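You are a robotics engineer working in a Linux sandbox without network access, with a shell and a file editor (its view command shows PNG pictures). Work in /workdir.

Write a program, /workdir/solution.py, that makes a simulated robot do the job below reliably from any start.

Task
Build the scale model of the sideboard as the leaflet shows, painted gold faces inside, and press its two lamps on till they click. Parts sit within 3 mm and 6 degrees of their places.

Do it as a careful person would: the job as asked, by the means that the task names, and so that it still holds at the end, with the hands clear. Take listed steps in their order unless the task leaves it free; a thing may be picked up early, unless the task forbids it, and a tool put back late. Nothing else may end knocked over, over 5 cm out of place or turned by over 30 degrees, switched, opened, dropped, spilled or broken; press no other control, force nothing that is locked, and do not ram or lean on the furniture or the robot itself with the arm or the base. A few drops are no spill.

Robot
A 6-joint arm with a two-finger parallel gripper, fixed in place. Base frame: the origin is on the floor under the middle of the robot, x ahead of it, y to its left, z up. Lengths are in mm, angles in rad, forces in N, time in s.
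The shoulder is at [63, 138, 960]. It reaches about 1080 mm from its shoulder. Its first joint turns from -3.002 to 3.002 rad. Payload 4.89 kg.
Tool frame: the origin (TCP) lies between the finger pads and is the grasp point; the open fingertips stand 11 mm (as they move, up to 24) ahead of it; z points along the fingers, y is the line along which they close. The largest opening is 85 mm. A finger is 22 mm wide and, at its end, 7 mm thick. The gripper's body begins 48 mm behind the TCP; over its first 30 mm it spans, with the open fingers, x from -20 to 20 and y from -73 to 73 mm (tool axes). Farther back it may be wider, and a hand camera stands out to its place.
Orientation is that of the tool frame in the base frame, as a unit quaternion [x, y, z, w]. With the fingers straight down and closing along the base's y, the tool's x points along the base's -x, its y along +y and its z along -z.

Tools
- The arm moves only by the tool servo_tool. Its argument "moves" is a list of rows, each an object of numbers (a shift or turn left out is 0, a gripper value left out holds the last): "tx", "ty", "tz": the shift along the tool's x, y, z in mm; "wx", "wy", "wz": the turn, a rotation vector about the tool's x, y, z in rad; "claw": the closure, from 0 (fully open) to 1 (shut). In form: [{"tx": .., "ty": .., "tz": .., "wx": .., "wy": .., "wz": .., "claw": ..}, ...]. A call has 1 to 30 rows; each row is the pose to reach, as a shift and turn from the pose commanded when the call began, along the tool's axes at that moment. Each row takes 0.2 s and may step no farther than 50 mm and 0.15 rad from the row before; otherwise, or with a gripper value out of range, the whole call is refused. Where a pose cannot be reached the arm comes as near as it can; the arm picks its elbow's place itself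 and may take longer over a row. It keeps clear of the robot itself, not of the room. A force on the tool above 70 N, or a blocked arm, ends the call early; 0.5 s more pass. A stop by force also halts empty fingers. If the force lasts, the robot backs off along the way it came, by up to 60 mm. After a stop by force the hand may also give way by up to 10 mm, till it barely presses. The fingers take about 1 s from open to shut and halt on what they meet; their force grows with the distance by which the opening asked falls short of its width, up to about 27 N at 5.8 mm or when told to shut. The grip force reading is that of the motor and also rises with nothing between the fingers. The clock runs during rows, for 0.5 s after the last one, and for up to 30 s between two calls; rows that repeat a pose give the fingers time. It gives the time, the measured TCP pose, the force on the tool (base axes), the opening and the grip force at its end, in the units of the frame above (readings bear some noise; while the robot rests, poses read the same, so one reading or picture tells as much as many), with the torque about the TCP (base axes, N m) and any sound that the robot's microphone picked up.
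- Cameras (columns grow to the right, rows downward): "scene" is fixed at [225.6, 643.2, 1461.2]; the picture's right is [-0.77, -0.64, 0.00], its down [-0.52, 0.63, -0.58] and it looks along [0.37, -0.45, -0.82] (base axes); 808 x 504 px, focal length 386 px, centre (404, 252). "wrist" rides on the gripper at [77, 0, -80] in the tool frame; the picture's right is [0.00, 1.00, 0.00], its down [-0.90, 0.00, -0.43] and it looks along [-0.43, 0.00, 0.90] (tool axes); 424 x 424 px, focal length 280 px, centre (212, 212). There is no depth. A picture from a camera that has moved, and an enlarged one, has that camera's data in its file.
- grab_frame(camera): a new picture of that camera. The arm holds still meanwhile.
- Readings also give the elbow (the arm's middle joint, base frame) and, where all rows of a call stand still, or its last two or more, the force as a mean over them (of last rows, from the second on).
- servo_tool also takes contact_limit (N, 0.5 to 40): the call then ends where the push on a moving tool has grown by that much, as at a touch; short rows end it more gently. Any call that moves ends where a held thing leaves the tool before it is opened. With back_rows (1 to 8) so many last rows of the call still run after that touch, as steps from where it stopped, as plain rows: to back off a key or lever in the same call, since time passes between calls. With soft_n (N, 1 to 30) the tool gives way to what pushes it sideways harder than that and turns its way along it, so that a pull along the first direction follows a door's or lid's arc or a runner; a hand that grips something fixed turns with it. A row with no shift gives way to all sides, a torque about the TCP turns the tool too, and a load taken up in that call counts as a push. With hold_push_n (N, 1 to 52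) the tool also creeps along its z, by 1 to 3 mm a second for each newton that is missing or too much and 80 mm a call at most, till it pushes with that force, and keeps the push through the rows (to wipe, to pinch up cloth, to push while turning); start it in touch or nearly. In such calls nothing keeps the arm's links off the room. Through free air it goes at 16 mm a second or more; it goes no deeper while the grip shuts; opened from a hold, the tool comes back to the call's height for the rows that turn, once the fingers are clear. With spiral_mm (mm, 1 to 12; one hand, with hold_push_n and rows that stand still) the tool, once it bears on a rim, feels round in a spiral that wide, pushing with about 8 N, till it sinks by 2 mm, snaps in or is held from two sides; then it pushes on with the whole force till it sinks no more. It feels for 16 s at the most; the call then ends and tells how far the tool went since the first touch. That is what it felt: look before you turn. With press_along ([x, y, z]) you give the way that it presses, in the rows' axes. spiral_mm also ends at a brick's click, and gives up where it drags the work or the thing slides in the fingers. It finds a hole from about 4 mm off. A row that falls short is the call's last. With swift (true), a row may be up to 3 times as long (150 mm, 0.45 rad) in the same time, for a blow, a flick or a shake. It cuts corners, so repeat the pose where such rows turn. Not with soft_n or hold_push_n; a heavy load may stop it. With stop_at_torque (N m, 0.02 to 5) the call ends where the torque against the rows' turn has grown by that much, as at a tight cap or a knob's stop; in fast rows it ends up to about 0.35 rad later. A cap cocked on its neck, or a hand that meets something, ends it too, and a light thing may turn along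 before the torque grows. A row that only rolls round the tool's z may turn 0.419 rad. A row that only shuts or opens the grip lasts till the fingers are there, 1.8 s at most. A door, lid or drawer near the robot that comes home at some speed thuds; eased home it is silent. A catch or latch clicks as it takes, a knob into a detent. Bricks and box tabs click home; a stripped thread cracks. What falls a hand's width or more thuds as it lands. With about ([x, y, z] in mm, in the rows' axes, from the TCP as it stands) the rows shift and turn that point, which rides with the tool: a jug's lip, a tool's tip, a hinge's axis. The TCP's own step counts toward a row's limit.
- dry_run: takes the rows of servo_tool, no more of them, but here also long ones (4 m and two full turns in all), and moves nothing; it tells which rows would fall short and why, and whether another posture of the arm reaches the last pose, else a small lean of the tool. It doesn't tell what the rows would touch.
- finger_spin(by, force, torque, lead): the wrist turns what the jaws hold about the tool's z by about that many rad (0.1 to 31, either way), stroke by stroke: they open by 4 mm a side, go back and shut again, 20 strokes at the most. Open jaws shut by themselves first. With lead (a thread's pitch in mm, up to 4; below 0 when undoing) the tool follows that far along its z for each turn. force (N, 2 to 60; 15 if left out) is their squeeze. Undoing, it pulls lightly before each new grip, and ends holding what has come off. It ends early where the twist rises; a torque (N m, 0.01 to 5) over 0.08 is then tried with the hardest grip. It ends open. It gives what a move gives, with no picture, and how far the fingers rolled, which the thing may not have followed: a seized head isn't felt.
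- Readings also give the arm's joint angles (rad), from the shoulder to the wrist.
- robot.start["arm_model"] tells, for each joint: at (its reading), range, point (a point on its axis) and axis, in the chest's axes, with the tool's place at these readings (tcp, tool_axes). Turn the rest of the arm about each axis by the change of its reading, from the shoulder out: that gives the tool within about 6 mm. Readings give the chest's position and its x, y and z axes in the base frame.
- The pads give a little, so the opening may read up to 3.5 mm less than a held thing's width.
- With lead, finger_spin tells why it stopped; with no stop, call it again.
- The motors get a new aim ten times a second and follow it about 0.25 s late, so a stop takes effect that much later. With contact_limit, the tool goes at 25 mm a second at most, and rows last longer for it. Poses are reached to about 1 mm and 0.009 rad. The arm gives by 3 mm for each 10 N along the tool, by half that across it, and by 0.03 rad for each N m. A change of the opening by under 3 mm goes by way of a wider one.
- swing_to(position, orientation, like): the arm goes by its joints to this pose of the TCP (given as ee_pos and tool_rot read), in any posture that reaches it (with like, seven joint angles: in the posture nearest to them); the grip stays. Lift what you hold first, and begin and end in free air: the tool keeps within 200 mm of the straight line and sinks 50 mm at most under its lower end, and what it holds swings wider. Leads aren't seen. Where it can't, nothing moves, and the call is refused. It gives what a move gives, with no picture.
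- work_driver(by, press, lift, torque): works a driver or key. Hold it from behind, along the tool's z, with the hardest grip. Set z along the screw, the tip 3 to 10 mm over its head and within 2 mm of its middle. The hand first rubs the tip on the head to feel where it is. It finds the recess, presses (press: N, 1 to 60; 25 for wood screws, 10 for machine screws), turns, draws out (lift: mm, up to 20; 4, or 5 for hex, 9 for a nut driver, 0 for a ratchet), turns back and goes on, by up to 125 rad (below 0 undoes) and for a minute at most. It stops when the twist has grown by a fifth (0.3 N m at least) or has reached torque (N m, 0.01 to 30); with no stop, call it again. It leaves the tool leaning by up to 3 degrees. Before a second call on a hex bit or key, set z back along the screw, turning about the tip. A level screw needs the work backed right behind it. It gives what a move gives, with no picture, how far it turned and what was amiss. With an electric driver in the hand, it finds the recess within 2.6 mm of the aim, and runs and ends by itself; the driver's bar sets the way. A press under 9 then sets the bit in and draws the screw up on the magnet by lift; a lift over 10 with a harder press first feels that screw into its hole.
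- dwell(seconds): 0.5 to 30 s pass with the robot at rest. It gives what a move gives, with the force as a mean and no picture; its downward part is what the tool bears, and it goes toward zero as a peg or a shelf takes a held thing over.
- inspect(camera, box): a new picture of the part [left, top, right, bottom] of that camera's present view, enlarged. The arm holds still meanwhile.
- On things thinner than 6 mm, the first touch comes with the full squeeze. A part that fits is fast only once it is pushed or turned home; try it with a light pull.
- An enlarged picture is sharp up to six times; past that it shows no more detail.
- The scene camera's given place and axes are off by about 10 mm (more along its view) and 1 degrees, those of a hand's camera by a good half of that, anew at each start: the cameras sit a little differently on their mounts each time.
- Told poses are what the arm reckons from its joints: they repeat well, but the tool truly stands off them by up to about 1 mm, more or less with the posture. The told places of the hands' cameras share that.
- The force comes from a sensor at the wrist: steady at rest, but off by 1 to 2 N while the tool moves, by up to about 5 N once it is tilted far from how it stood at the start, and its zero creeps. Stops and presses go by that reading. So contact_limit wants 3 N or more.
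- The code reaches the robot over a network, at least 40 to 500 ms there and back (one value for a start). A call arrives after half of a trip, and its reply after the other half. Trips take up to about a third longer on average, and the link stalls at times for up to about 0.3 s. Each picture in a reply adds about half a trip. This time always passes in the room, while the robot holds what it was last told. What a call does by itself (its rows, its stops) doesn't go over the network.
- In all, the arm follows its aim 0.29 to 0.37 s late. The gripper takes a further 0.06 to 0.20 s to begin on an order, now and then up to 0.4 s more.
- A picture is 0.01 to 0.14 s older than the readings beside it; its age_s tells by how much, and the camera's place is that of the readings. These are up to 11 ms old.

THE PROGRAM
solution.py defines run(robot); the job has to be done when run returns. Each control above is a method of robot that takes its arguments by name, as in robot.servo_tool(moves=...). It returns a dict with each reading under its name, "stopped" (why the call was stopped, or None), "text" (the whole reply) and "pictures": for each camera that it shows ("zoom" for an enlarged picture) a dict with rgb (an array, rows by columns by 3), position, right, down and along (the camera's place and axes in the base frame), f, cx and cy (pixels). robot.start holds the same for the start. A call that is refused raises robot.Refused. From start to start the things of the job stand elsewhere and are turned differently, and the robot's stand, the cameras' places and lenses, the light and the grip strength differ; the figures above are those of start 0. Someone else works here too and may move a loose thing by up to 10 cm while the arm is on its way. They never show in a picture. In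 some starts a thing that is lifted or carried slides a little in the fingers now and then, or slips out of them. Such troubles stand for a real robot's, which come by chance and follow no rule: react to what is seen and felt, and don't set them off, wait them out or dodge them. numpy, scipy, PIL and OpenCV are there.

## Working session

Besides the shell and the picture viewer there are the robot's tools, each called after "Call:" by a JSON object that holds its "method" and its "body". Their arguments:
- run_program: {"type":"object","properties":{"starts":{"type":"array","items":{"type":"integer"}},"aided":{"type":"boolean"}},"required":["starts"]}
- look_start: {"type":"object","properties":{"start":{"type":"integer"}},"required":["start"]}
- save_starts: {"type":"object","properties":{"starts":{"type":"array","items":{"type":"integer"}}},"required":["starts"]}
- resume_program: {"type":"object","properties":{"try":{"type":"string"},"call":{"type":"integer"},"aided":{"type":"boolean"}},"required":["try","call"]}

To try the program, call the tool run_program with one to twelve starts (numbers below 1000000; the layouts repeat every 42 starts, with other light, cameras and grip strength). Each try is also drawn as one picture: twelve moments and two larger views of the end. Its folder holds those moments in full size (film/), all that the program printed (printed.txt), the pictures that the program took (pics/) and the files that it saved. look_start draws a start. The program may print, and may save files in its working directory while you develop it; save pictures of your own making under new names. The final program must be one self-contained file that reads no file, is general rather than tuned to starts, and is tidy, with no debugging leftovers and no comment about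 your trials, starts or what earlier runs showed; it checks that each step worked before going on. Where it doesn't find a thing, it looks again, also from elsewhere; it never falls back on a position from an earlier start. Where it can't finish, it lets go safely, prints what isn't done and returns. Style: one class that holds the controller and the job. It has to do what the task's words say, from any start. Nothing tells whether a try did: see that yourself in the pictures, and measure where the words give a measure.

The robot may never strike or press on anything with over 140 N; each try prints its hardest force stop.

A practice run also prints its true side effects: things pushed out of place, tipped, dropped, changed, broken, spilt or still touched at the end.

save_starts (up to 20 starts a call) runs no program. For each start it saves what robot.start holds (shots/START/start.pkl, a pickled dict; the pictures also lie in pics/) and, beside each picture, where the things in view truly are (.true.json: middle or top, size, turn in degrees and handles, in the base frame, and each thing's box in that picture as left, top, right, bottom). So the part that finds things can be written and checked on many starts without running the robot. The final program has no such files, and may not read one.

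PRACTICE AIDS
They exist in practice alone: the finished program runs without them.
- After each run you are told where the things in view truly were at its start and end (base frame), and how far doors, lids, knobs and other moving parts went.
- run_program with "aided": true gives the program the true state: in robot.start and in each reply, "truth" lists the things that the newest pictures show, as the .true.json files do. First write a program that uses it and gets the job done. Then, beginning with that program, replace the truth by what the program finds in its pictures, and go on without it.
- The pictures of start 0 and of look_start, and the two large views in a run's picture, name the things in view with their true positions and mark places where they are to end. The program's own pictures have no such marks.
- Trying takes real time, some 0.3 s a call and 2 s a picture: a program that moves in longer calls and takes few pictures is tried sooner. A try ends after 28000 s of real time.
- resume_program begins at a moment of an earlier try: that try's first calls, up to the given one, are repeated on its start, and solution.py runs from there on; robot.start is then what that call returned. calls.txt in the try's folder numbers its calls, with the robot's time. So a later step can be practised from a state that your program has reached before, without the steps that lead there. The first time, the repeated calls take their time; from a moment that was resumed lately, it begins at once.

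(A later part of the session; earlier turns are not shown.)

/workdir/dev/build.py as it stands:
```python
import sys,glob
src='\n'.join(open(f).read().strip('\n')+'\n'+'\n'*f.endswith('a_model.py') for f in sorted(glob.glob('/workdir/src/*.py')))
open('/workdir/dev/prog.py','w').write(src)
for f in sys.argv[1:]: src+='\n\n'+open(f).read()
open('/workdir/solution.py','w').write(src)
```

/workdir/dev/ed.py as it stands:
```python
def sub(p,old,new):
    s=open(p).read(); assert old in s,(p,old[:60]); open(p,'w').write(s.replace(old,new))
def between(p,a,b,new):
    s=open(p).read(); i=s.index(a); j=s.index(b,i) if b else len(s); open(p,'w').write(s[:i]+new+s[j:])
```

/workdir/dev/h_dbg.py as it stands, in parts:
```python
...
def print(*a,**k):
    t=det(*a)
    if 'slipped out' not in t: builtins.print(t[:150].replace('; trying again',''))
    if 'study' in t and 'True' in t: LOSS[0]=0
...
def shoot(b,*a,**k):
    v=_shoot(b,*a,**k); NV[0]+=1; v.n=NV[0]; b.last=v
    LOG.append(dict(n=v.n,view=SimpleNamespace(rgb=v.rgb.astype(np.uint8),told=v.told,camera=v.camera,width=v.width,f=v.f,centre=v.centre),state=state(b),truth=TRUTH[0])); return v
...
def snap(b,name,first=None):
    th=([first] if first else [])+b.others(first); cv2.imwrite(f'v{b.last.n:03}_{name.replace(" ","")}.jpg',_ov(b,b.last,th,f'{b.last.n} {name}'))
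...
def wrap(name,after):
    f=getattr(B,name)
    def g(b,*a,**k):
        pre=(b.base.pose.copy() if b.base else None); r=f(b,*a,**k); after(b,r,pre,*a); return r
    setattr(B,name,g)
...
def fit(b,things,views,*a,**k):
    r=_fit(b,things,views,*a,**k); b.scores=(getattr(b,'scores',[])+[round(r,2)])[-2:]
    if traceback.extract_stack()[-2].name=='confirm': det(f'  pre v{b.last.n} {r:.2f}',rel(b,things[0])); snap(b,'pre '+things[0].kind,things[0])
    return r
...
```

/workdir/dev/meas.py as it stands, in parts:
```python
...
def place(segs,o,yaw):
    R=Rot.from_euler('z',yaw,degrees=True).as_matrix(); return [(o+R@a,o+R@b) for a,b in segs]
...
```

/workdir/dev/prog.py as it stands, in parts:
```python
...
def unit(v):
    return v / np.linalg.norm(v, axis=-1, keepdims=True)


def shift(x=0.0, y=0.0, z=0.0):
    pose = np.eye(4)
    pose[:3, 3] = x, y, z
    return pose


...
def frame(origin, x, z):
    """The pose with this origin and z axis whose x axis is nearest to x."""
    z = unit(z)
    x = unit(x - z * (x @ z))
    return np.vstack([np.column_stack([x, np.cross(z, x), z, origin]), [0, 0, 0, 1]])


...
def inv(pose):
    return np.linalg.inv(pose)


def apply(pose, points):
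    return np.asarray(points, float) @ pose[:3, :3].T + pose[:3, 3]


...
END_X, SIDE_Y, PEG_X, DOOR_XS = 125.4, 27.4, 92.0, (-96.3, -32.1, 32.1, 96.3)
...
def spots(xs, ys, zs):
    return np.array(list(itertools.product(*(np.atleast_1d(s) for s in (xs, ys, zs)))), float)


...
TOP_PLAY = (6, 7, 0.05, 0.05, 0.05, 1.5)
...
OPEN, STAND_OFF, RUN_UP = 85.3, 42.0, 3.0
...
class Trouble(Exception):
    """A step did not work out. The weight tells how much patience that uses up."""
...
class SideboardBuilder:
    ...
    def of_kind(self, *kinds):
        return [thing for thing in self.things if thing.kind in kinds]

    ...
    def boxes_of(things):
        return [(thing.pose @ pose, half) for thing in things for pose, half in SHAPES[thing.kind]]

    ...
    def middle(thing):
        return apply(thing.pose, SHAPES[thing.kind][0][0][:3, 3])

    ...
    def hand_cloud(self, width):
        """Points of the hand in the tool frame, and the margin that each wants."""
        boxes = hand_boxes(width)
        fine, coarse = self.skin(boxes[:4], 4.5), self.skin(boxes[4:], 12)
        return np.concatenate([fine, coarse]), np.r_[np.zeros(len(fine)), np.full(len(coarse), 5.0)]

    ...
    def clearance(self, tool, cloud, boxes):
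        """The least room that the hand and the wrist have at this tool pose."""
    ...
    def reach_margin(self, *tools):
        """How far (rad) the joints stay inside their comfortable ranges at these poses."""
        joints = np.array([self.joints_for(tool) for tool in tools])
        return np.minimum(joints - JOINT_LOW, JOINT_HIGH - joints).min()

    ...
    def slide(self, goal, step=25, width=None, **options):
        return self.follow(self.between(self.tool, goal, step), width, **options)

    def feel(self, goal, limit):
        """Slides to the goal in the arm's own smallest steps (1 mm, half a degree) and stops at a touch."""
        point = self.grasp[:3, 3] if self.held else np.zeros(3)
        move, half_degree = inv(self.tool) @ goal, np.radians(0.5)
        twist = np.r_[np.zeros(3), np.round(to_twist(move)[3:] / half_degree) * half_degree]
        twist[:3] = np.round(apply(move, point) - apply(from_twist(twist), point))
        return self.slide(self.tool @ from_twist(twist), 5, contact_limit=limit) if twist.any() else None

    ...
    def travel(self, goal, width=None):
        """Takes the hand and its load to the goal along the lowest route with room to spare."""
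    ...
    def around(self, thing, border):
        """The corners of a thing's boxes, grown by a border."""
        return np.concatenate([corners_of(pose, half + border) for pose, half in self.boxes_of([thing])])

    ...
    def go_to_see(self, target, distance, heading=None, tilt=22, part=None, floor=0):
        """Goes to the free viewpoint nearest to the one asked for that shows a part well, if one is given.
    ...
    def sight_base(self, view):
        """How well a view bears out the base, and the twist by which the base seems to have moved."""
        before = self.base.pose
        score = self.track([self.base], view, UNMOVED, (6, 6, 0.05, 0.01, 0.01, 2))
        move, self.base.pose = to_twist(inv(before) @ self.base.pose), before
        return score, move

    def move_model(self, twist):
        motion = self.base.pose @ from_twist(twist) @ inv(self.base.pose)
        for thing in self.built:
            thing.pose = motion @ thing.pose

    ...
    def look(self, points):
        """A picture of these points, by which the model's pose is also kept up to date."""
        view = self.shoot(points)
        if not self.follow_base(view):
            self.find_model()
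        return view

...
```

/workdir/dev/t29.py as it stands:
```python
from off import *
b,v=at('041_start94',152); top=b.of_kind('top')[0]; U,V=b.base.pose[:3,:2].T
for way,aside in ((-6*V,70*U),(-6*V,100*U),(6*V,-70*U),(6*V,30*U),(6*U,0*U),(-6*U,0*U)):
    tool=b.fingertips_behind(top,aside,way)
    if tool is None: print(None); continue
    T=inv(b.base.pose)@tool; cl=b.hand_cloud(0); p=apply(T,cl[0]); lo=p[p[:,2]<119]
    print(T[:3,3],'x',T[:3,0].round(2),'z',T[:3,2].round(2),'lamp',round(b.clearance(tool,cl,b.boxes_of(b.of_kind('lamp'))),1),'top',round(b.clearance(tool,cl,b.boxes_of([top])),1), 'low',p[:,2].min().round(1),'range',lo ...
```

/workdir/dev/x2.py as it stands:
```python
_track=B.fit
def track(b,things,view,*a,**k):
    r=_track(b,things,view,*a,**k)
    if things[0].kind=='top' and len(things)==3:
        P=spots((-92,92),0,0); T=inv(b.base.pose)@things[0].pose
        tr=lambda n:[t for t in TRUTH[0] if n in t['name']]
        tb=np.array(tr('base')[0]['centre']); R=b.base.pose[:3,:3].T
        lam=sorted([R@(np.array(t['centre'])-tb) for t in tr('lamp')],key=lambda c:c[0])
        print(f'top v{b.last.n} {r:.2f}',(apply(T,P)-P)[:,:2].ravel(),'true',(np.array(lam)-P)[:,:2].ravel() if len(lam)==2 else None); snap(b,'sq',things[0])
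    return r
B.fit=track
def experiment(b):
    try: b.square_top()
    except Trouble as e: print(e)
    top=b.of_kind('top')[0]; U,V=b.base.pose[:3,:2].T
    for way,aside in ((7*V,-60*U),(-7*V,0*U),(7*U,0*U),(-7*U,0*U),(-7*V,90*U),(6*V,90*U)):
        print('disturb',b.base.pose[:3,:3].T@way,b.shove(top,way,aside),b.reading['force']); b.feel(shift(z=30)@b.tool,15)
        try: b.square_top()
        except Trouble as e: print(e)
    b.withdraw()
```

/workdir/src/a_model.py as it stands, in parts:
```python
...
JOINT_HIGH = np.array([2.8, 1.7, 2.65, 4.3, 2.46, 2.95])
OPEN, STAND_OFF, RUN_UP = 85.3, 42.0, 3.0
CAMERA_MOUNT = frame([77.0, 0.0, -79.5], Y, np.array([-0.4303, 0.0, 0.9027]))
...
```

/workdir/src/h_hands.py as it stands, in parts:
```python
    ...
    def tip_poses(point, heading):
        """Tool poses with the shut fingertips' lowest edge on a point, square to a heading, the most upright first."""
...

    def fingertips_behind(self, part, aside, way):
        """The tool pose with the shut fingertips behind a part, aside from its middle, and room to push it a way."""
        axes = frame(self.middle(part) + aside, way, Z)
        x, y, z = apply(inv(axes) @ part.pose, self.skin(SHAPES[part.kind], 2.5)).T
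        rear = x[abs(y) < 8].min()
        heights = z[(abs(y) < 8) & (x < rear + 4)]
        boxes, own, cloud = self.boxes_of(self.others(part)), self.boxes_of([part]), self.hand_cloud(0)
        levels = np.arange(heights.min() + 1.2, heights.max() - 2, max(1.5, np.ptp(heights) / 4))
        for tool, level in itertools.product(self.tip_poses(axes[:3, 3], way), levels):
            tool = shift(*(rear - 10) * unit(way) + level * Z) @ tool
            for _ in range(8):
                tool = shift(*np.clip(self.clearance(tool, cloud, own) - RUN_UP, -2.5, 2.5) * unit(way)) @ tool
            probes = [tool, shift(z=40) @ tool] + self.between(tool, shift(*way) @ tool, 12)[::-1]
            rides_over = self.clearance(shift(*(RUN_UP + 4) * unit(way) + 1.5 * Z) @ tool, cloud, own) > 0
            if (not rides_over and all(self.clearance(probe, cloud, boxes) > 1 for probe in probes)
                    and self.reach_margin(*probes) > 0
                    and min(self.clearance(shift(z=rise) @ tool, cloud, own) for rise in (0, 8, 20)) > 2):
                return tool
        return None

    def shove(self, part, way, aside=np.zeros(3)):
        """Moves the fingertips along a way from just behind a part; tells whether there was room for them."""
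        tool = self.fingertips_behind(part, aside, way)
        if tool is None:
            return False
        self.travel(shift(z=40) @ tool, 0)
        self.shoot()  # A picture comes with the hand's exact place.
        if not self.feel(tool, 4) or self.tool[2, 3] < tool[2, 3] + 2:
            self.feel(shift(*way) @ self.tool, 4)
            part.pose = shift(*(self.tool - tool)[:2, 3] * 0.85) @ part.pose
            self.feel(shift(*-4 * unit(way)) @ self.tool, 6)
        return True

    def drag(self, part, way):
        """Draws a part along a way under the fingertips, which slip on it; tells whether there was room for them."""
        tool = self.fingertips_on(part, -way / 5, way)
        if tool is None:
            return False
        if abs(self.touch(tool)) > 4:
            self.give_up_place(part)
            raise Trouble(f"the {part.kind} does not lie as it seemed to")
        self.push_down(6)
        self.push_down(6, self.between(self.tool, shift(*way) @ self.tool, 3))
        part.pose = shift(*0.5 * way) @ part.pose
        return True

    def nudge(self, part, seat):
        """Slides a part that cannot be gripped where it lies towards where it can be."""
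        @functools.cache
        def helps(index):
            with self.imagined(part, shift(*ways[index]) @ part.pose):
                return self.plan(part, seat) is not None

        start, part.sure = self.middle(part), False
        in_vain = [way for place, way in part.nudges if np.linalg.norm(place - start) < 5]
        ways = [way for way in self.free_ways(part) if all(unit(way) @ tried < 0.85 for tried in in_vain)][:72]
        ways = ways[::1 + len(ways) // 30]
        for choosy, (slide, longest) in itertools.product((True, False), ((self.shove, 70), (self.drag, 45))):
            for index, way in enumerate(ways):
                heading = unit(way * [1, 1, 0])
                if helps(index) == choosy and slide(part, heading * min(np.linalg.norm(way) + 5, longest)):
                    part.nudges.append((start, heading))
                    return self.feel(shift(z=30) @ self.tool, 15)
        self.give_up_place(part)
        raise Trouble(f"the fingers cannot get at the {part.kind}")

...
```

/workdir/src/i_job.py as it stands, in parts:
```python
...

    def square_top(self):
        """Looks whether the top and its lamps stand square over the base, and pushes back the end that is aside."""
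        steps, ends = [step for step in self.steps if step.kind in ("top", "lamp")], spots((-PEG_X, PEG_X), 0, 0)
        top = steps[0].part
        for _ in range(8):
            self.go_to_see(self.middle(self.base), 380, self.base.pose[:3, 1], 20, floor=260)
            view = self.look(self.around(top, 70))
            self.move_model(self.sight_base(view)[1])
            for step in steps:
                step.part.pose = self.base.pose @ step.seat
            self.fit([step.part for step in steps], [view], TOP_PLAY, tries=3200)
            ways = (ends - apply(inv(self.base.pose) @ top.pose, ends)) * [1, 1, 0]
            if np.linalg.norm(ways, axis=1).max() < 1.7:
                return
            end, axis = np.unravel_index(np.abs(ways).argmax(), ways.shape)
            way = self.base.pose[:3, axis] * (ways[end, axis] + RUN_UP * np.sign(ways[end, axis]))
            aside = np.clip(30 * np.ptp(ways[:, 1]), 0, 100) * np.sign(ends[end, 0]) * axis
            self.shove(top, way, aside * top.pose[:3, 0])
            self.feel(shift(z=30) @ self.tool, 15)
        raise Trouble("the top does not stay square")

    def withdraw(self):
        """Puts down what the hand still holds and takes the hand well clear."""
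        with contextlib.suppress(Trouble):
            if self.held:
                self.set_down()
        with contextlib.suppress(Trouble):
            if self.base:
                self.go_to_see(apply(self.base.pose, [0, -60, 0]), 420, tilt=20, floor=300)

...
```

```bash
cd /workdir && python3 - <<'E'
import sys
sys.path.insert(0,'dev')
from ed import *
H='src/h_hands.py'
sub(H,'''            rides_over = self.clearance(shift(*(RUN_UP + 4) * unit(way) + 1.5 * Z) @ tool, cloud, own) > 0
            if (not rides_over and all(self.clearance(probe, cloud, boxes) > 1 for probe in probes)
                    and self.reach_margin(*probes) > 0
''','''            if (all(self.clearance(probe, cloud, boxes) > 1 for probe in probes) and self.reach_margin(*probes) > 0
''')
sub(H,'''        for tool, level in itertools.product(self.tip_poses(axes[:3, 3], way), levels):
''','''        tools = [tool for tool in self.tip_poses(axes[:3, 3], way) if tool[:3, 2] @ unit(way) < 0.05]
        for tool, level in itertools.product(tools, levels):
''')
sub(H,'''        """The tool pose with the shut fingertips behind a part, aside from its middle, and room to push it a way."""
''','''        """The tool pose with the shut fingertips just behind a part, aside from its middle, and room to push it.

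        Fingers that point along the way would ride up on the part.
        """
''')
J='src/i_job.py'
between(J,'    def square_top(self):','    def withdraw(self):','''    def square_top(self):
        """Looks whether the top and its lamps lean to the front or back on the loose panels, and pushes them square."""
        steps, ends = [step for step in self.steps if step.kind in ("top", "lamp")], spots((-PEG_X, PEG_X), 0, 0)
        top = steps[0].part
        for _ in range(8):
            self.go_to_see(self.middle(self.base), 380, self.base.pose[:3, 1], 20, floor=260)
            view = self.look(self.around(top, 70))
            self.move_model(self.sight_base(view)[1])
            for step in steps:
                step.part.pose = self.base.pose @ step.seat
            self.fit([step.part for step in steps], [view], TOP_PLAY, tries=3200)
            leans = apply(inv(self.base.pose) @ top.pose, ends)[:, 1]
            worst = np.abs(leans).argmax()
            if abs(leans[worst]) < 1.6:
                return
            aside = min(np.ptp(leans) / 3, 0.6) * top.pose[:3, :3] @ ends[worst]
            self.shove(top, -(leans[worst] + RUN_UP * np.sign(leans[worst])) * self.base.pose[:3, 1], aside)
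            self.feel(shift(z=30) @ self.tool, 15)
        raise Trouble("the top does not stay square")

''')
s=open('dev/x2.py').read()
s=s.replace("((7*V,-60*U),(-7*V,0*U),(7*U,0*U),(-7*U,0*U),(-7*V,90*U),(6*V,90*U))","((7*V,-55*U),(-7*V,0*U),(-7*V,55*U),(9*V,0*U),(-9*V,-55*U))")
open('dev/x2.py','w').write(s)
E
python3 dev/build.py; cd dev; sed -i 's/^for way,aside in .*/for way,aside in ((-6*V,55*U),(-9*V,55*U),(6*V,-55*U),(9*V,-55*U),(6*V,30*U),(9*V,40*U),(9*V,0*U),(-9*V,10*U)):/' t29.py; python3 t29.py; cd ..;  python3 dev/build.py dev/h_res.py dev/h_dbg.py dev/x2.py
```

```text
[ 54.3  43.1 142.8] x [ 0.9 -0.1  0.4] z [ 0.4  0.2 -0.9] lamp 7.6 top 3.0 low 115.2 range [52.8 41.1] [62.5 56.6] 12
[ 54.3  43.1 142.8] x [ 0.9 -0.1  0.4] z [ 0.4  0.2 -0.9] lamp 7.6 top 3.0 low 115.2 range [52.8 41.1] [62.5 56.6] 12
[-55.3 -40.3 142.8] x [-0.9  0.1  0.4] z [-0.4 -0.2 -0.9] lamp 6.1 top 3.0 low 115.2 range [-63.5 -53.8] [-53.8 -38.2] 12
[-55.3 -40.3 142.8] x [-0.9  0.1  0.4] z [-0.4 -0.2 -0.9] lamp 6.1 top 3.0 low 115.2 range [-63.5 -53.8] [-53.8 -38.2] 12
[ 29.5 -41.1 139.4] x [ 1.  0. -0.] z [-0. -0. -1.] lamp 5.0 top 2.7 low 115.2 range [ 18.5 -48.6] [ 40.5 -33.6] 36
[ 39.5 -41.  139.4] x [ 1.  0. -0.] z [-0. -0. -1.] lamp 5.5 top 2.7 low 115.2 range [ 28.5 -48.5] [ 50.5 -33.5] 36
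[ -0.5 -41.3 139.4] x [ 1.  0. -0.] z [-0. -0. -1.] lamp 5.1 top 2.7 low 115.2 range [-11.5 -48.8] [ 10.5 -33.8] 36
[  9.5  44.2 139.4] x [-1. -0.  0.] z [-0. -0. -1.] lamp 5.9 top 2.7 low 115.2 range [-1.5 36.7] [20.5 51.7] 36
```

Call:
{"method": "resume_program", "body": {"try": "039_start94", "call": 409, "aided": true}}

```text
start 94: the program ran to its end; ended at 1494 s after 248 calls; force stops 0; side effects: none; picture: runs/042_start94/film.png
truly, at the start (base frame, mm): model end panel middle [790.0, 384.0, 782.0], turned 45.0 degrees; model end panel middle [879.0, 295.0, 782.0], turned -135.0 degrees; model divider middle [872.0, 409.0, 747.0], turned 124.0 degrees; model shelf middle [714.0, 283.0, 757.0], turned 45.0 degrees; model shelf middle [777.0, 225.0, 757.0], turned 50.0 degrees; long model panel middle [661.0, 576.0, 782.0], turned -45.0 degrees; left-hand model door middle [399.0, 696.0, 782.0], turned -45.0 degrees; left-hand model door middle [409.0, 798.0, 782.0], turned -45.0 degrees; right-hand model door middle [328.0, 767.0, 782.0], turned -45.0 degrees; right-hand model door middle [477.0, 731.0, 782.0], turned -45.0 degrees; model top middle [493.0, 357.0, 751.0], turned 145.0 degrees; model lamp middle [233.0, 593.0, 784.0], turned -108.0 degrees; model lamp middle [375.0, 501.0, 784.0], turned -42.0 degrees
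truly, at the end (base frame, mm): long model panel middle [590.0, 505.0, 818.0], turned -45.0 degrees; left-hand model door middle [481.0, 532.0, 818.0], turned -45.0 degrees; left-hand model door middle [572.0, 441.0, 818.0], turned -45.0 degrees; right-hand model door middle [617.0, 396.0, 818.0], turned -45.0 degrees; right-hand model door middle [526.0, 487.0, 818.0], turned -45.0 degrees; model top middle [568.0, 485.0, 857.0], turned 135.0 degrees; model lamp middle [503.0, 550.0, 904.0], turned -76.0 degrees; model lamp middle [633.0, 420.0, 904.0], turned 73.0 degrees; model base middle [569.0, 484.0, 766.0], turned -45.0 degrees
top v152 0.73 [0. 0.5 0. 2.9] true [0.8 1.5 -0.1 2.]
top v154 0.74 [2. 0.3 2. 1.5] true [2.2 1.3 2.8 0.8]
disturb [-0. 7. 0.] True [0.5, -0.4, -0.3]
top v156 0.71 [2. 0.5 2. 1.6] true [2.2 1.4 2.8 0.7]
top v158 0.73 [1.9 0.5 1.9 1.4] true [2.2 1.5 2.8 0.6]
disturb [-0. -7. -0.] True [-0.8, -0.1, 0.2]
top v160 0.73 [1.3 -3.5 1.3 -3.] true [1.5 -2.1 1.3 -3.6]
top v162 0.71 [1.2 -3.4 1.2 -2.6] true [1.5 -2.2 1.3 -3.5]
top v164 0.71 [1.2 -3.1 1.2 -2.2] true [1.5 -2.2 2. -2.8]
top v166 0.72 [1.3 -2.9 1.3 -2.2] true [1.5 -2.1 2. -2.8]
top v168 0.73 [1.2 -3.1 1.2 -2.3] true [1.5 -2.2 2. -2.8]
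top v170 0.71 [1.2 -2.6 1.2 -2.] true [1.5 -2.1 1.3 -2.1]
top v172 0.72 [1.2 -2.9 1.2 -2.1] true [1.5 -2.2 1.3 -2.1]
top v174 0.71 [1.2 -2.3 1.2 -1.5] true [1.5 -2.2 1.3 -2.1]
the top does not stay square
disturb [-0. -7. -0.] True [-1.9, 0.0, 1.0]
top v177 0.72 [0.9 -2.8 0.9 -5.2] true [1.5 -2.1 0.6 -5.6]
top v179 0.72 [0.9 0.9 0.9 -0.7] true [0.8 1.5 0.6 -1.5]
disturb [0. 9. 0.] True [-0.4, 0.2, 0.3]
top v181 0.72 [0.8 5.2 0.7 6.2] true [0.8 5.7 0.7 5.6]
top v183 0.72 [0.8 3.8 0.8 4.6] true [0.8 4.3 0.7 4.2]
top v185 0.74 [0.7 3.1 0.7 3.9] true [0.8 4.3 1.4 3.5]
top v187 0.74 [0.7 3. 0.7 4.1] true [0.8 4.2 1.4 3.6]
top v189 0.73 [0.7 3.4 0.7 4.6] true [0.8 4.1 0.7 4.4]
top v191 0.74 [0.6 3.3 0.6 4.6] true [0.8 4.1 0.7 4.4]
top v193 0.70 [0.6 2.9 0.6 4.2] true [0.8 4.1 1.4 3.7]
top v195 0.71 [0.7 2.5 0.7 3.7] true [0.8 2.7 0.7 2.9]
the top does not stay square
disturb [0. -9. -0.] True [1.6, -0.2, -0.5]
top v198 0.71 [-3.4 -5.3 -3.4 -4.8] true [-3.5 -4.4 -2.9 -4.8]
top v200 0.69 [-3.2 -4.5 -3.2 -3.6] true [-2.8 -3.6 -2.9 -4.8]
top v202 0.72 [-2. -4.1 -2. -3.1] true [-2.1 -2.9 -1.5 -3.4]
top v204 0.74 [-1.8 -3.7 -1.8 -2.9] true [-2.1 -2.9 -1.5 -3.4]
top v206 0.73 [-1.9 -2.4 -1.9 -2.3] true [-2.1 -1.5 -1.5 -3.4]
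top v208 0.71 [-2. -0.2 -2. -0.4] true [-1.3 0.7 -1.5 -0.6]
JUDGE ? ? ? ? ? ? 0.2 0.4 0.4 0.2 2.1 1.5 1.3
t 1493.4 cpu 23 calls 657 pics 209
```

```bash
cd /workdir && python3 - <<'E'
import sys
sys.path.insert(0,'dev')
from ed import *
H='src/h_hands.py'
sub(H,'''                tool = shift(*np.clip(self.clearance(tool, cloud, own) - RUN_UP, -2.5, 2.5) * unit(way)) @ tool
''','''                if self.clearance(tool, cloud, own) < 2.5:
                    tool = shift(*-2.5 * unit(way)) @ tool
''')
sub('src/a_model.py','OPEN, STAND_OFF, RUN_UP = 85.3, 42.0, 3.0','OPEN, STAND_OFF = 85.3, 42.0')
between(H,'    def shove(self','    def drag(self','''    def shove(self, part, way, aside=np.zeros(3)):
        """Pushes a part along a way with the fingertips behind it; tells whether there was room for them."""
        tool = self.fingertips_behind(part, aside, way)
        if tool is None:
            return False
        touches = (shift(*run_up * unit(way)) @ tool for run_up in np.arange(2, 15, 0.3))
        touch = next((pose for pose in touches
                      if self.clearance(pose, self.hand_cloud(0), self.boxes_of([part])) < 0), tool)
        self.travel(shift(z=40) @ tool, 0)
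        self.shoot()  # A picture comes with the hand's exact place.
        if not self.feel(tool, 4) or self.tool[2, 3] < tool[2, 3] + 2:
            self.feel(shift(*way) @ touch, 4)
            part.pose = shift(*unit(way) * max(0, (self.tool - touch)[:3, 3] @ unit(way))) @ part.pose
            self.feel(shift(*-4 * unit(way)) @ self.tool, 6)
        return True

''')
sub(H,'slide(part, heading * min(np.linalg.norm(way) + 5, longest))','slide(part, heading * min(np.linalg.norm(way) + 2, longest))')
J='src/i_job.py'
between(J,'            leans = apply(inv','        raise Trouble("the top does not stay','''            leans = apply(inv(self.base.pose) @ top.pose, ends)[:, 1]
            if np.abs(leans).max() < 1.6:
                return
            point = min(np.ptp(leans) / 5, 0.43) * ends[np.abs(leans).argmax()]
            lean = apply(inv(self.base.pose) @ top.pose, point)[1]
            self.shove(top, -lean * self.base.pose[:3, 1], top.pose[:3, :3] @ point)
            self.feel(shift(z=30) @ self.tool, 15)
''')
s=open('dev/x2.py').read()
s=s.replace("((7*V,-55*U),(-7*V,0*U),(-7*V,55*U),(9*V,0*U),(-9*V,-55*U))","((3*V,-40*U),(-4*V,0*U),(-3*V,40*U),(5*V,0*U),(-5*V,-40*U),(2*V,40*U))")
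open('dev/x2.py','w').write(s)
E
python3 dev/build.py; cd dev; sed -i 's/^for way,aside in .*/for way,aside in ((-2*V,40*U),(-5*V,-40*U),(2*V,-40*U),(5*V,40*U),(3*V,20*U),(5*V,0*U),(-5*V,10*U)):/' t29.py; python3 t29.py; cd ..;  python3 dev/build.py dev/h_res.py dev/h_dbg.py dev/x2.py
```

```text
[ 39.5  44.3 139.4] x [-1. -0.  0.] z [-0. -0. -1.] lamp 5.9 top 2.7 low 115.2 range [28.5 36.8] [50.5 51.8] 36
[-40.5  43.7 139.4] x [-1. -0.  0.] z [-0. -0. -1.] lamp 4.9 top 2.7 low 115.2 range [-51.5  36.2] [-29.5  51.2] 36
[-40.5 -41.4 139.4] x [ 1.  0. -0.] z [-0. -0. -1.] lamp 4.9 top 2.7 low 115.2 range [-51.5 -48.9] [-29.5 -33.9] 36
[ 39.5 -40.8 139.4] x [ 1.  0. -0.] z [-0. -0. -1.] lamp 5.5 top 2.7 low 115.2 range [ 28.5 -48.3] [ 50.5 -33.3] 36
[ 19.5 -41.  139.4] x [ 1.  0. -0.] z [-0. -0. -1.] lamp 5.0 top 2.7 low 115.2 range [  8.5 -48.5] [ 30.5 -33.5] 36
[ -0.5 -43.6 139.4] x [-0.  1. -0.] z [-0. -0. -1.] lamp 9.3 top 4.0 low 115.2 range [ -8.  -54.6] [  7.  -32.6] 36
[  9.5  46.5 139.4] x [ 0. -1.  0.] z [-0. -0. -1.] lamp 7.4 top 4.0 low 115.2 range [ 2.  35.5] [17.  57.5] 36
```

Call:
{"method": "resume_program", "body": {"try": "039_start94", "call": 409, "aided": true}}

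```text
start 94: the program ran to its end; ended at 1533 s after 262 calls; force stops 0; side effects: none; picture: runs/043_start94/film.png
truly, at the start (base frame, mm): model end panel middle [790.0, 384.0, 782.0], turned 45.0 degrees; model end panel middle [879.0, 295.0, 782.0], turned -135.0 degrees; model divider middle [872.0, 409.0, 747.0], turned 124.0 degrees; model shelf middle [714.0, 283.0, 757.0], turned 45.0 degrees; model shelf middle [777.0, 225.0, 757.0], turned 50.0 degrees; long model panel middle [661.0, 576.0, 782.0], turned -45.0 degrees; left-hand model door middle [399.0, 696.0, 782.0], turned -45.0 degrees; left-hand model door middle [409.0, 798.0, 782.0], turned -45.0 degrees; right-hand model door middle [328.0, 767.0, 782.0], turned -45.0 degrees; right-hand model door middle [477.0, 731.0, 782.0], turned -45.0 degrees; model top middle [493.0, 357.0, 751.0], turned 145.0 degrees; model lamp middle [233.0, 593.0, 784.0], turned -108.0 degrees; model lamp middle [375.0, 501.0, 784.0], turned -42.0 degrees
truly, at the end (base frame, mm): long model panel middle [590.0, 504.0, 818.0], turned -45.0 degrees; left-hand model door middle [481.0, 532.0, 818.0], turned -45.0 degrees; left-hand model door middle [572.0, 441.0, 818.0], turned -45.0 degrees; right-hand model door middle [617.0, 396.0, 818.0], turned -45.0 degrees; right-hand model door middle [526.0, 487.0, 818.0], turned -45.0 degrees; model top middle [569.0, 484.0, 857.0], turned 135.0 degrees; model lamp middle [504.0, 548.0, 904.0], turned -75.0 degrees; model lamp middle [635.0, 419.0, 904.0], turned 74.0 degrees; model base middle [569.0, 484.0, 766.0], turned -45.0 degrees
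top v152 0.73 [0. 0.5 0. 2.9] true [0.8 1.5 -0.1 2.]
top v154 0.72 [0. 0.7 0. 2.9] true [0.8 1.5 -0.1 2.]
top v156 0.72 [-0. 0.3 -0. 2.7] true [0.1 0.7 -0.1 2.1]
top v158 0.73 [0.1 -0.5 0.1 1.9] true [0.1 0.7 0.6 1.4]
top v160 0.72 [0.1 -0.5 0.1 1.9] true [0.1 0.8 0.6 1.4]
top v162 0.73 [0. -0.5 0. 1.9] true [0.1 0.8 0.6 1.3]
top v164 0.74 [0.1 -0.4 0.1 1.8] true [0.1 0.8 0.6 1.3]
top v166 0.71 [0. -0.6 0. 2.] true [0.1 0.6 0.6 1.5]
the top does not stay square
disturb [-0. 3. 0.] True [-0.5, 0.1, -0.1]
top v169 0.72 [-0. -0.3 -0. 2.] true [0.1 0.8 0.6 1.3]
top v171 0.73 [-0. -0.5 -0. 1.9] true [0.1 0.7 0.6 1.4]
top v173 0.71 [-0. -0.3 -0. 2.] true [0.1 0.8 0.6 1.3]
top v175 0.70 [0.1 -0.2 0.1 2.] true [0.1 0.8 0.6 1.3]
top v177 0.73 [0.1 -0.4 0.1 2.] true [0.1 0.7 0.6 1.4]
top v179 0.71 [0. -0.6 0. 2.] true [0.1 0.7 0.6 1.5]
top v181 0.71 [0.1 -0.5 0.1 2.1] true [0.1 0.6 0.6 1.5]
top v183 0.74 [0.1 -0.6 0.1 1.8] true [0.1 0.7 0.6 1.4]
the top does not stay square
disturb [-0. -4. -0.] True [-0.4, -0.4, 0.1]
top v186 0.71 [-0. -4.9 -0.1 -2.7] true [0.7 -4.2 -0.1 -3.6]
top v188 0.73 [-0.2 -2.6 -0.2 -0.3] true [0.1 -2.2 -0.1 -0.7]
top v190 0.72 [0.1 -2.2 0.1 -0.4] true [0.8 -1.3 -0.1 -0.8]
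top v192 0.73 [-0. -2. -0. 0.3] true [0.1 -0.8 0.6 0.1]
top v194 0.71 [-0.1 -1.3 -0.1 1.] true [0.1 -0.8 -0.1 0.8]
disturb [0. -3. -0.] True [-0.4, -0.4, 0.3]
top v196 0.74 [-0.1 -2.1 -0.1 -0.] true [0.8 -1.5 -0.1 -0.7]
top v198 0.72 [-0. -1.9 -0. 0.2] true [0.1 -0.8 -0.1 -0.6]
top v200 0.72 [-0.1 -1.4 -0.1 0.6] true [0.1 -0.7 0.6 0.]
disturb [0. 5. 0.] True [-0.3, -0.3, 0.3]
top v202 0.74 [0.1 4.6 0.1 4.8] true [0.8 5.7 0.7 4.2]
top v204 0.72 [0.2 0.8 0.2 0.6] true [0.8 1.5 0.6 -0.1]
disturb [-0. -5. -0.] True [-0.8, -0.3, 0.1]
top v206 0.74 [0.1 -3.3 0.1 -1.5] true [0.1 -2.2 -0.1 -2.1]
top v208 0.72 [0.1 -2.5 0.1 -0.9] true [0.8 -1.4 0.6 -1.4]
top v210 0.74 [0.1 -1.7 0.1 -0.] true [0.1 -0.8 -0.1 -0.7]
top v212 0.72 [0.2 -1.2 0.2 0.4] true [0.1 -0.7 -0.1 -0.7]
disturb [0. 2. 0.] True [-0.3, -0.4, 0.7]
top v214 0.72 [0.1 -1.1 0.1 0.7] true [0.8 -0.1 0.6 0.1]
JUDGE ? ? ? ? ? ? 0.2 0.4 0.4 0.2 1.5 0.9 1.1
t 1532.2 cpu 22 calls 671 pics 215
```

```bash
cd /workdir && python3 - <<'E'
import sys
sys.path.insert(0,'dev')
from ed import *
H='src/h_hands.py'
sub(H,'''    def fingertips_behind(self, part, aside, way):
        """The tool pose with the shut fingertips just behind a part, aside from its middle, and room to push it.
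''','''    def fingertips_behind(self, part, way):
        """The tool pose with the shut fingertips just behind a part, and room to push it along a way.
''')
sub(H,'axes = frame(self.middle(part) + aside, way, Z)','axes = frame(self.middle(part), way, Z)')
sub(H,'def shove(self, part, way, aside=np.zeros(3)):','def shove(self, part, way):')
sub(H,'self.fingertips_behind(part, aside, way)','self.fingertips_behind(part, way)')
J='src/i_job.py'
sub(J,'''        for _ in range(8):
            self.go_to_see(self.middle(self.base), 380''','''        for attempt in range(8):
            self.go_to_see(self.middle(self.base), 380''')
between(J,'            leans = apply(inv','        raise Trouble("the top does not stay','''            leans = apply(inv(self.base.pose) @ top.pose, ends)[:, 1]
            if np.abs(leans).max() < 1.6 or abs(leans.mean()) < 0.6:
                return
            self.shove(top, -(leans.mean() + 0.25 * attempt * np.sign(leans.mean())) * self.base.pose[:3, 1])
            self.feel(shift(z=30) @ self.tool, 15)
''')
s=open('dev/x2.py').read()
s=s.replace("((3*V,-40*U),(-4*V,0*U),(-3*V,40*U),(5*V,0*U),(-5*V,-40*U),(2*V,40*U))","((3*V,0),(-4*V,0),(-2*V,0),(5*V,0),(-5*V,0),(2*V,0))").replace("b.shove(top,way,aside)","b.shove(top,way)")
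open('dev/x2.py','w').write(s)
E
python3 dev/build.py dev/h_res.py dev/h_dbg.py dev/x2.py
```

```text
(no output)
```

Call:
{"method": "resume_program", "body": {"try": "039_start94", "call": 409, "aided": true}}

```text
start 94: the program ran to its end; ended at 1189 s after 132 calls; force stops 0; side effects: none; picture: runs/044_start94/film.png
truly, at the start (base frame, mm): model end panel middle [790.0, 384.0, 782.0], turned 45.0 degrees; model end panel middle [879.0, 295.0, 782.0], turned -135.0 degrees; model divider middle [872.0, 409.0, 747.0], turned 124.0 degrees; model shelf middle [714.0, 283.0, 757.0], turned 45.0 degrees; model shelf middle [777.0, 225.0, 757.0], turned 50.0 degrees; long model panel middle [661.0, 576.0, 782.0], turned -45.0 degrees; left-hand model door middle [399.0, 696.0, 782.0], turned -45.0 degrees; left-hand model door middle [409.0, 798.0, 782.0], turned -45.0 degrees; right-hand model door middle [328.0, 767.0, 782.0], turned -45.0 degrees; right-hand model door middle [477.0, 731.0, 782.0], turned -45.0 degrees; model top middle [493.0, 357.0, 751.0], turned 145.0 degrees; model lamp middle [233.0, 593.0, 784.0], turned -108.0 degrees; model lamp middle [375.0, 501.0, 784.0], turned -42.0 degrees
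truly, at the end (base frame, mm): long model panel middle [590.0, 505.0, 818.0], turned -45.0 degrees; left-hand model door middle [481.0, 532.0, 818.0], turned -45.0 degrees; left-hand model door middle [572.0, 441.0, 818.0], turned -45.0 degrees; right-hand model door middle [617.0, 396.0, 818.0], turned -45.0 degrees; right-hand model door middle [526.0, 487.0, 818.0], turned -45.0 degrees; model top middle [569.0, 484.0, 857.0], turned 135.0 degrees; model lamp middle [504.0, 548.0, 904.0], turned -75.0 degrees; model lamp middle [634.0, 419.0, 904.0], turned 74.0 degrees; model base middle [569.0, 484.0, 766.0], turned -45.0 degrees
top v152 0.73 [0. 0.5 0. 2.9] true [0.8 1.5 -0.1 2.]
top v154 0.73 [-0. -1.2 -0. 1.3] true [0.1 -0.8 -0.1 0.8]
disturb [-0. 3. 0.] True [-0.6, 0.1, 0.5]
top v156 0.72 [-0. 1.7 -0. 3.9] true [0.1 2.2 -0. 3.5]
top v158 0.72 [-0.1 -1.1 -0.1 1.4] true [0.1 -0.8 -0.1 0.8]
disturb [-0. -4. -0.] True [-0.8, 0.0, -0.2]
top v160 0.74 [-0.1 -4.5 -0.2 -1.8] true [0.1 -3.6 -0.1 -2.]
top v162 0.71 [-0.2 -1.4 -0.2 1.2] true [0.1 -0.7 -0.1 0.7]
disturb [-0. -2. 0.] True [-1.1, -0.1, 0.1]
top v164 0.72 [-0. -2.3 -0. 0.2] true [0.1 -2.2 -0.1 -0.6]
top v166 0.71 [-0.1 -0.8 -0.2 1.7] true [0.1 0.7 -0.1 0.7]
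disturb [0. 5. 0.] True [-0.7, 0.0, 0.2]
top v168 0.74 [0.2 5.8 0.2 6.] true [0.8 7. 0.7 5.7]
top v170 0.73 [0.2 1.5 0.2 1.5] true [0.1 2.1 -0.1 0.7]
disturb [-0. -5. 0.] True [-0.7, 0.5, 0.0]
top v172 0.74 [0.1 -4.2 0.1 -3.2] true [0.1 -3.6 0.6 -4.1]
top v174 0.72 [0.1 -0.4 0.1 0.5] true [0.1 0.7 0.6 0.]
disturb [0. 2. -0.] True [-0.9, 0.0, 0.2]
top v176 0.73 [0. 0.7 0. 1.8] true [0.1 2. 0.6 1.6]
top v178 0.73 [0. -0.8 0. 0.2] true [0.8 -0.2 -0.1 -0.6]
JUDGE ? ? ? ? ? ? 0.2 0.4 0.4 0.2 1.5 0.1 1.1
t 1188.1 cpu 11 calls 541 pics 179
```

```bash
cd /workdir
cat >> dev/h_dbg.py <<'E'
wrap('square_top',lambda b,r,pre:(print('  top',apply(inv(b.base.pose)@b.of_kind('top')[0].pose,spots((-92,92),0,0))[:,1],b.scores),snap(b,'square')))
E
python3 dev/build.py dev/h_dbg.py; python3 dev/replay.py 020_start5 17; tail -2 /tmp/rep/detail.txt
```

```text
 divider [433.1 12.2 2.2 -116.4 88.1] False
 base v17 True 0.15 [0. 0. 0.]
```

Call:
{"method": "run_program", "body": {"starts": [98,102,96,101,103,134], "aided": true}}

```text
start 98: the program ran to its end; ended at 831 s after 421 calls; force stops 0; side effects: none; picture: runs/045_start98/film.png
truly, at the start (base frame, mm): model end panel middle [896.0, 348.0, 782.0], turned 45.0 degrees; model end panel middle [985.0, 260.0, 782.0], turned -135.0 degrees; model divider middle [1026.0, 222.0, 747.0], turned 144.0 degrees; model shelf middle [824.0, 245.0, 757.0], turned 46.0 degrees; model shelf middle [884.0, 184.0, 757.0], turned 45.0 degrees; long model panel middle [767.0, 541.0, 782.0], turned -45.0 degrees; left-hand model door middle [505.0, 660.0, 782.0], turned -45.0 degrees; left-hand model door middle [515.0, 763.0, 782.0], turned -45.0 degrees; right-hand model door middle [434.0, 731.0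, 782.0], turned -45.0 degrees; right-hand model door middle [583.0, 696.0, 782.0], turned -45.0 degrees; model top middle [580.0, 353.0, 751.0], turned 128.0 degrees; model lamp middle [337.0, 769.0, 784.0], turned 139.0 degrees; model lamp middle [368.0, 524.0, 784.0], turned 52.0 degrees; model base middle [675.0, 449.0, 766.0], turned -45.0 degrees
truly, at the end (base frame, mm): model end panel middle [588.0, 536.0, 818.0], turned -135.0 degrees; long model panel middle [695.0, 469.0, 818.0], turned -45.0 degrees; left-hand model door middle [587.0, 497.0, 818.0], turned -45.0 degrees; left-hand model door middle [678.0, 406.0, 818.0], turned -45.0 degrees; right-hand model door middle [723.0, 361.0, 818.0], turned -45.0 degrees; right-hand model door middle [632.0, 452.0, 818.0], turned -45.0 degrees; model top middle [675.0, 450.0, 856.0], turned 135.0 degrees; model lamp middle [610.0, 515.0, 904.0], turned 141.0 degrees; model lamp middle [740.0, 385.0, 904.0], turned 161.0 degrees; model base middle [675.0, 449.0, 766.0], turned -45.0 degrees
 nudge #46
 top [1.2 1.2] [0.87, 0.73]
The sideboard is built.
JUDGE 0.0 0.1 0.1 1.1 0.7 0.9 0.2 0.4 0.4 0.2 1.1 1.1 0.9
t 830.7 cpu 138 calls 421 pics 149

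start 102: the program ran to its end; ended at 1145 s after 448 calls; force stops 0; side effects: none; picture: runs/045_start102/film.png
truly, at the start (base frame, mm): model end panel middle [826.0, 419.0, 782.0], turned 45.0 degrees; model end panel middle [914.0, 331.0, 782.0], turned -135.0 degrees; model shelf middle [750.0, 318.0, 757.0], turned 45.0 degrees; model shelf middle [813.0, 255.0, 757.0], turned 45.0 degrees; long model panel middle [697.0, 612.0, 782.0], turned -45.0 degrees; left-hand model door middle [434.0, 731.0, 782.0], turned -45.0 degrees; left-hand model door middle [445.0, 834.0, 782.0], turned -45.0 degrees; right-hand model door middle [363.0, 802.0, 782.0], turned -45.0 degrees; right-hand model door middle [512.0, 766.0, 782.0], turned -45.0 degrees; model top middle [539.0, 401.0, 751.0], turned -33.0 degrees; model lamp middle [396.0, 581.0, 784.0], turned -90.0 degrees; model lamp middle [377.0, 896.0, 784.0], turned -101.0 degrees; model base middle [605.0, 520.0, 766.0], turned -45.0 degrees
truly, at the end (base frame, mm): model end panel middle [692.0, 433.0, 818.0], turned 45.0 degrees; left-hand model door middle [516.0, 568.0, 818.0], turned -45.0 degrees; left-hand model door middle [607.0, 477.0, 818.0], turned -45.0 degrees; right-hand model door middle [652.0, 431.0, 818.0], turned -45.0 degrees; right-hand model door middle [562.0, 522.0, 818.0], turned -45.0 degrees; model top middle [605.0, 520.0, 856.0], turned -45.0 degrees; model lamp middle [670.0, 455.0, 904.0], turned -97.0 degrees; model lamp middle [539.0, 585.0, 904.0], turned -126.0 degrees; model base middle [605.0, 520.0, 766.0], turned -45.0 degrees
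 nudge #48
 LOST #85 divider w49.0 at [-272. -72. 115.]
 study v41 divider True 0.66 [-332.2 -125.7 10.4 -97.3 97.5] true-est [0.7 -0.6 -1.] tilt 98/98
 top [0.1 0.8] [0.87, 0.72]
The sideboard is built.
JUDGE ? 0.9 0.1 1.8 1.5 0.5 0.8 0.7 0.7 1.3 0.5 0.1 0.9
t 1144.2 cpu 199 calls 448 pics 160

start 96: the program ran to its end; ended at 799 s after 380 calls; force stops 0; side effects: none; picture: runs/045_start96/film.png
truly, at the start (base frame, mm): model end panel middle [826.0, 419.0, 782.0], turned 45.0 degrees; model end panel middle [914.0, 331.0, 782.0], turned -135.0 degrees; model divider middle [883.0, 211.0, 748.0], turned -171.0 degrees; model shelf middle [750.0, 318.0, 757.0], turned 45.0 degrees; model shelf middle [813.0, 255.0, 757.0], turned 45.0 degrees; long model panel middle [697.0, 612.0, 782.0], turned -45.0 degrees; left-hand model door middle [434.0, 731.0, 782.0], turned -45.0 degrees; left-hand model door middle [445.0, 834.0, 782.0], turned -45.0 degrees; right-hand model door middle [363.0, 802.0, 782.0], turned -45.0 degrees; right-hand model door middle [512.0, 767.0, 782.0], turned -45.0 degrees; model top middle [484.0, 441.0, 751.0], turned -61.0 degrees; model lamp middle [607.0, 798.0, 784.0], turned 53.0 degrees; model lamp middle [224.0, 674.0, 784.0], turned -22.0 degrees
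truly, at the end (base frame, mm): model end panel middle [517.0, 607.0, 818.0], turned -135.0 degrees; left-hand model door middle [516.0, 568.0, 818.0], turned -45.0 degrees; left-hand model door middle [607.0, 477.0, 818.0], turned -45.0 degrees; right-hand model door middle [653.0, 432.0, 818.0], turned -45.0 degrees; right-hand model door middle [562.0, 522.0, 818.0], turned -45.0 degrees; model top middle [605.0, 519.0, 856.0], turned -45.0 degrees; model lamp middle [670.0, 454.0, 904.0], turned 50.0 degrees; model lamp middle [540.0, 584.0, 904.0], turned 5.0 degrees; model base middle [605.0, 520.0, 766.0], turned -45.0 degrees
 top [0.1 0.5] [0.86, 0.72]
The sideboard is built.
JUDGE 0.0 1.1 0.9 1.9 0.7 0.5 0.8 0.7 0.7 0.2 1.1 0.9 1.1
t 798.2 cpu 92 calls 380 pics 136

start 101: the program ran to its end; ended at 783 s after 392 calls; force stops 0; side effects: none; picture: runs/045_start101/film.png
truly, at the start (base frame, mm): model end panel middle [861.0, 242.0, 782.0], turned 45.0 degrees; model end panel middle [949.0, 154.0, 782.0], turned -135.0 degrees; model divider middle [879.0, -13.0, 747.0], turned 32.0 degrees; model shelf middle [790.0, 145.0, 757.0], turned 44.0 degrees; model shelf middle [845.0, 79.0, 757.0], turned 50.0 degrees; long model panel middle [732.0, 435.0, 782.0], turned -45.0 degrees; left-hand model door middle [470.0, 554.0, 782.0], turned -45.0 degrees; left-hand model door middle [480.0, 657.0, 782.0], turned -45.0 degrees; right-hand model door middle [399.0, 625.0, 782.0], turned -45.0 degrees; right-hand model door middle [547.0, 590.0, 782.0], turned -45.0 degrees; model top middle [551.0, 273.0, 751.0], turned -40.0 degrees; model lamp middle [588.0, 692.0, 784.0], turned 71.0 degrees; model lamp middle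 [406.0, 428.0, 784.0], turned -92.0 degrees; model base middle [640.0, 343.0, 766.0], turned -45.0 degrees
truly, at the end (base frame, mm): model end panel middle [554.0, 430.0, 818.0], turned -135.0 degrees; long model panel middle [660.0, 362.0, 818.0], turned -45.0 degrees; left-hand model door middle [552.0, 391.0, 818.0], turned -45.0 degrees; left-hand model door middle [643.0, 300.0, 818.0], turned -45.0 degrees; right-hand model door middle [688.0, 254.0, 818.0], turned -45.0 degrees; right-hand model door middle [597.0, 345.0, 818.0], turned -45.0 degrees; model top middle [640.0, 343.0, 856.0], turned -45.0 degrees; model lamp middle [575.0, 408.0, 904.0], turned -178.0 degrees; model lamp middle [705.0, 278.0, 904.0], turned -93.0 degrees; model base middle [640.0, 343.0, 766.0], turned -45.0 degrees
 top [0.7 0.5] [0.86, 0.76]
The sideboard is built.
JUDGE 1.0 0.9 0.1 2.5 0.9 0.7 0.2 0.4 0.7 0.8 0.5 0.1 0.1
t 783.2 cpu 102 calls 392 pics 138

start 103: the program ran to its end; ended at 857 s after 424 calls; force stops 0; side effects: none; picture: runs/045_start103/film.png
truly, at the start (base frame, mm): model end panel middle [790.0, 313.0, 782.0], turned 45.0 degrees; model end panel middle [879.0, 224.0, 782.0], turned -135.0 degrees; model divider middle [810.0, 415.0, 747.0], turned -161.0 degrees; model shelf middle [714.0, 212.0, 757.0], turned 45.0 degrees; model shelf middle [778.0, 140.0, 757.0], turned 44.0 degrees; long model panel middle [661.0, 506.0, 782.0], turned -45.0 degrees; left-hand model door middle [399.0, 625.0, 782.0], turned -45.0 degrees; left-hand model door middle [409.0, 728.0, 782.0], turned -45.0 degrees; right-hand model door middle [328.0, 696.0, 782.0], turned -45.0 degrees; right-hand model door middle [477.0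, 660.0, 782.0], turned -45.0 degrees; model top middle [419.0, 367.0, 751.0], turned 115.0 degrees; model lamp middle [269.0, 529.0, 784.0], turned -74.0 degrees; model lamp middle [332.0, 622.0, 784.0], turned 29.0 degrees; model base middle [569.0, 414.0, 766.0], turned -45.0 degrees
truly, at the end (base frame, mm): model end panel middle [656.0, 326.0, 818.0], turned 45.0 degrees; left-hand model door middle [481.0, 462.0, 818.0], turned -45.0 degrees; left-hand model door middle [571.0, 371.0, 818.0], turned -45.0 degrees; right-hand model door middle [617.0, 325.0, 818.0], turned -45.0 degrees; right-hand model door middle [526.0, 417.0, 818.0], turned -45.0 degrees; model top middle [569.0, 413.0, 856.0], turned 135.0 degrees; model lamp middle [634.0, 347.0, 904.0], turned 36.0 degrees; model lamp middle [504.0, 478.0, 904.0], turned 10.0 degrees; model base middle [569.0, 414.0, 766.0], turned -45.0 degrees
 top [-0.2 -0.5] [0.87, 0.77]
The sideboard is built.
JUDGE 0.0 0.1 1.1 0.9 0.7 0.7 0.2 0.7 0.4 0.8 1.1 1.9 1.1
t 856.6 cpu 112 calls 424 pics 153

start 134: the program ran to its end; ended at 840 s after 396 calls; force stops 0; side effects: none; picture: runs/045_start134/film.png
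truly, at the start (base frame, mm): model end panel middle [719.0, 384.0, 782.0], turned 45.0 degrees; model end panel middle [808.0, 295.0, 782.0], turned -135.0 degrees; model divider middle [823.0, 227.0, 747.0], turned -95.0 degrees; model shelf middle [643.0, 283.0, 757.0], turned 45.0 degrees; model shelf middle [707.0, 219.0, 757.0], turned 45.0 degrees; long model panel middle [590.0, 576.0, 782.0], turned -45.0 degrees; left-hand model door middle [328.0, 696.0, 782.0], turned -45.0 degrees; left-hand model door middle [339.0, 798.0, 782.0], turned -45.0 degrees; right-hand model door middle [257.0, 767.0, 782.0], turned -45.0 degrees; right-hand model door middle [406.0, 731.0, 782.0], turned -45.0 degrees; model top middle [360.0, 436.0, 751.0], turned -56.0 degrees; model lamp middle [515.0, 868.0, 784.0], turned -11.0 degrees; model lamp middle [159.0, 643.0, 784.0], turned 18.0 degrees
truly, at the end (base frame, mm): model end panel middle [586.0, 397.0, 818.0], turned 45.0 degrees; left-hand model door middle [410.0, 532.0, 818.0], turned -45.0 degrees; left-hand model door middle [501.0, 442.0, 818.0], turned -45.0 degrees; right-hand model door middle [546.0, 396.0, 818.0], turned -45.0 degrees; right-hand model door middle [455.0, 487.0, 818.0], turned -45.0 degrees; model top middle [498.0, 485.0, 856.0], turned -45.0 degrees; model lamp middle [564.0, 420.0, 904.0], turned -51.0 degrees; model lamp middle [433.0, 550.0, 904.0], turned 0.0 degrees; model base middle [499.0, 484.0, 766.0], turned -45.0 degrees; leaflet middle [742.0, 620.0, 873.0], turned -49.0 degrees
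 top [0.4 1.] [0.87, 0.7]
The sideboard is built.
JUDGE 0.0 1.6 0.1 1.9 1.5 0.7 0.8 1.0 1.3 1.0 1.5 1.1 1.3
t 839.0 cpu 102 calls 396 pics 142
```

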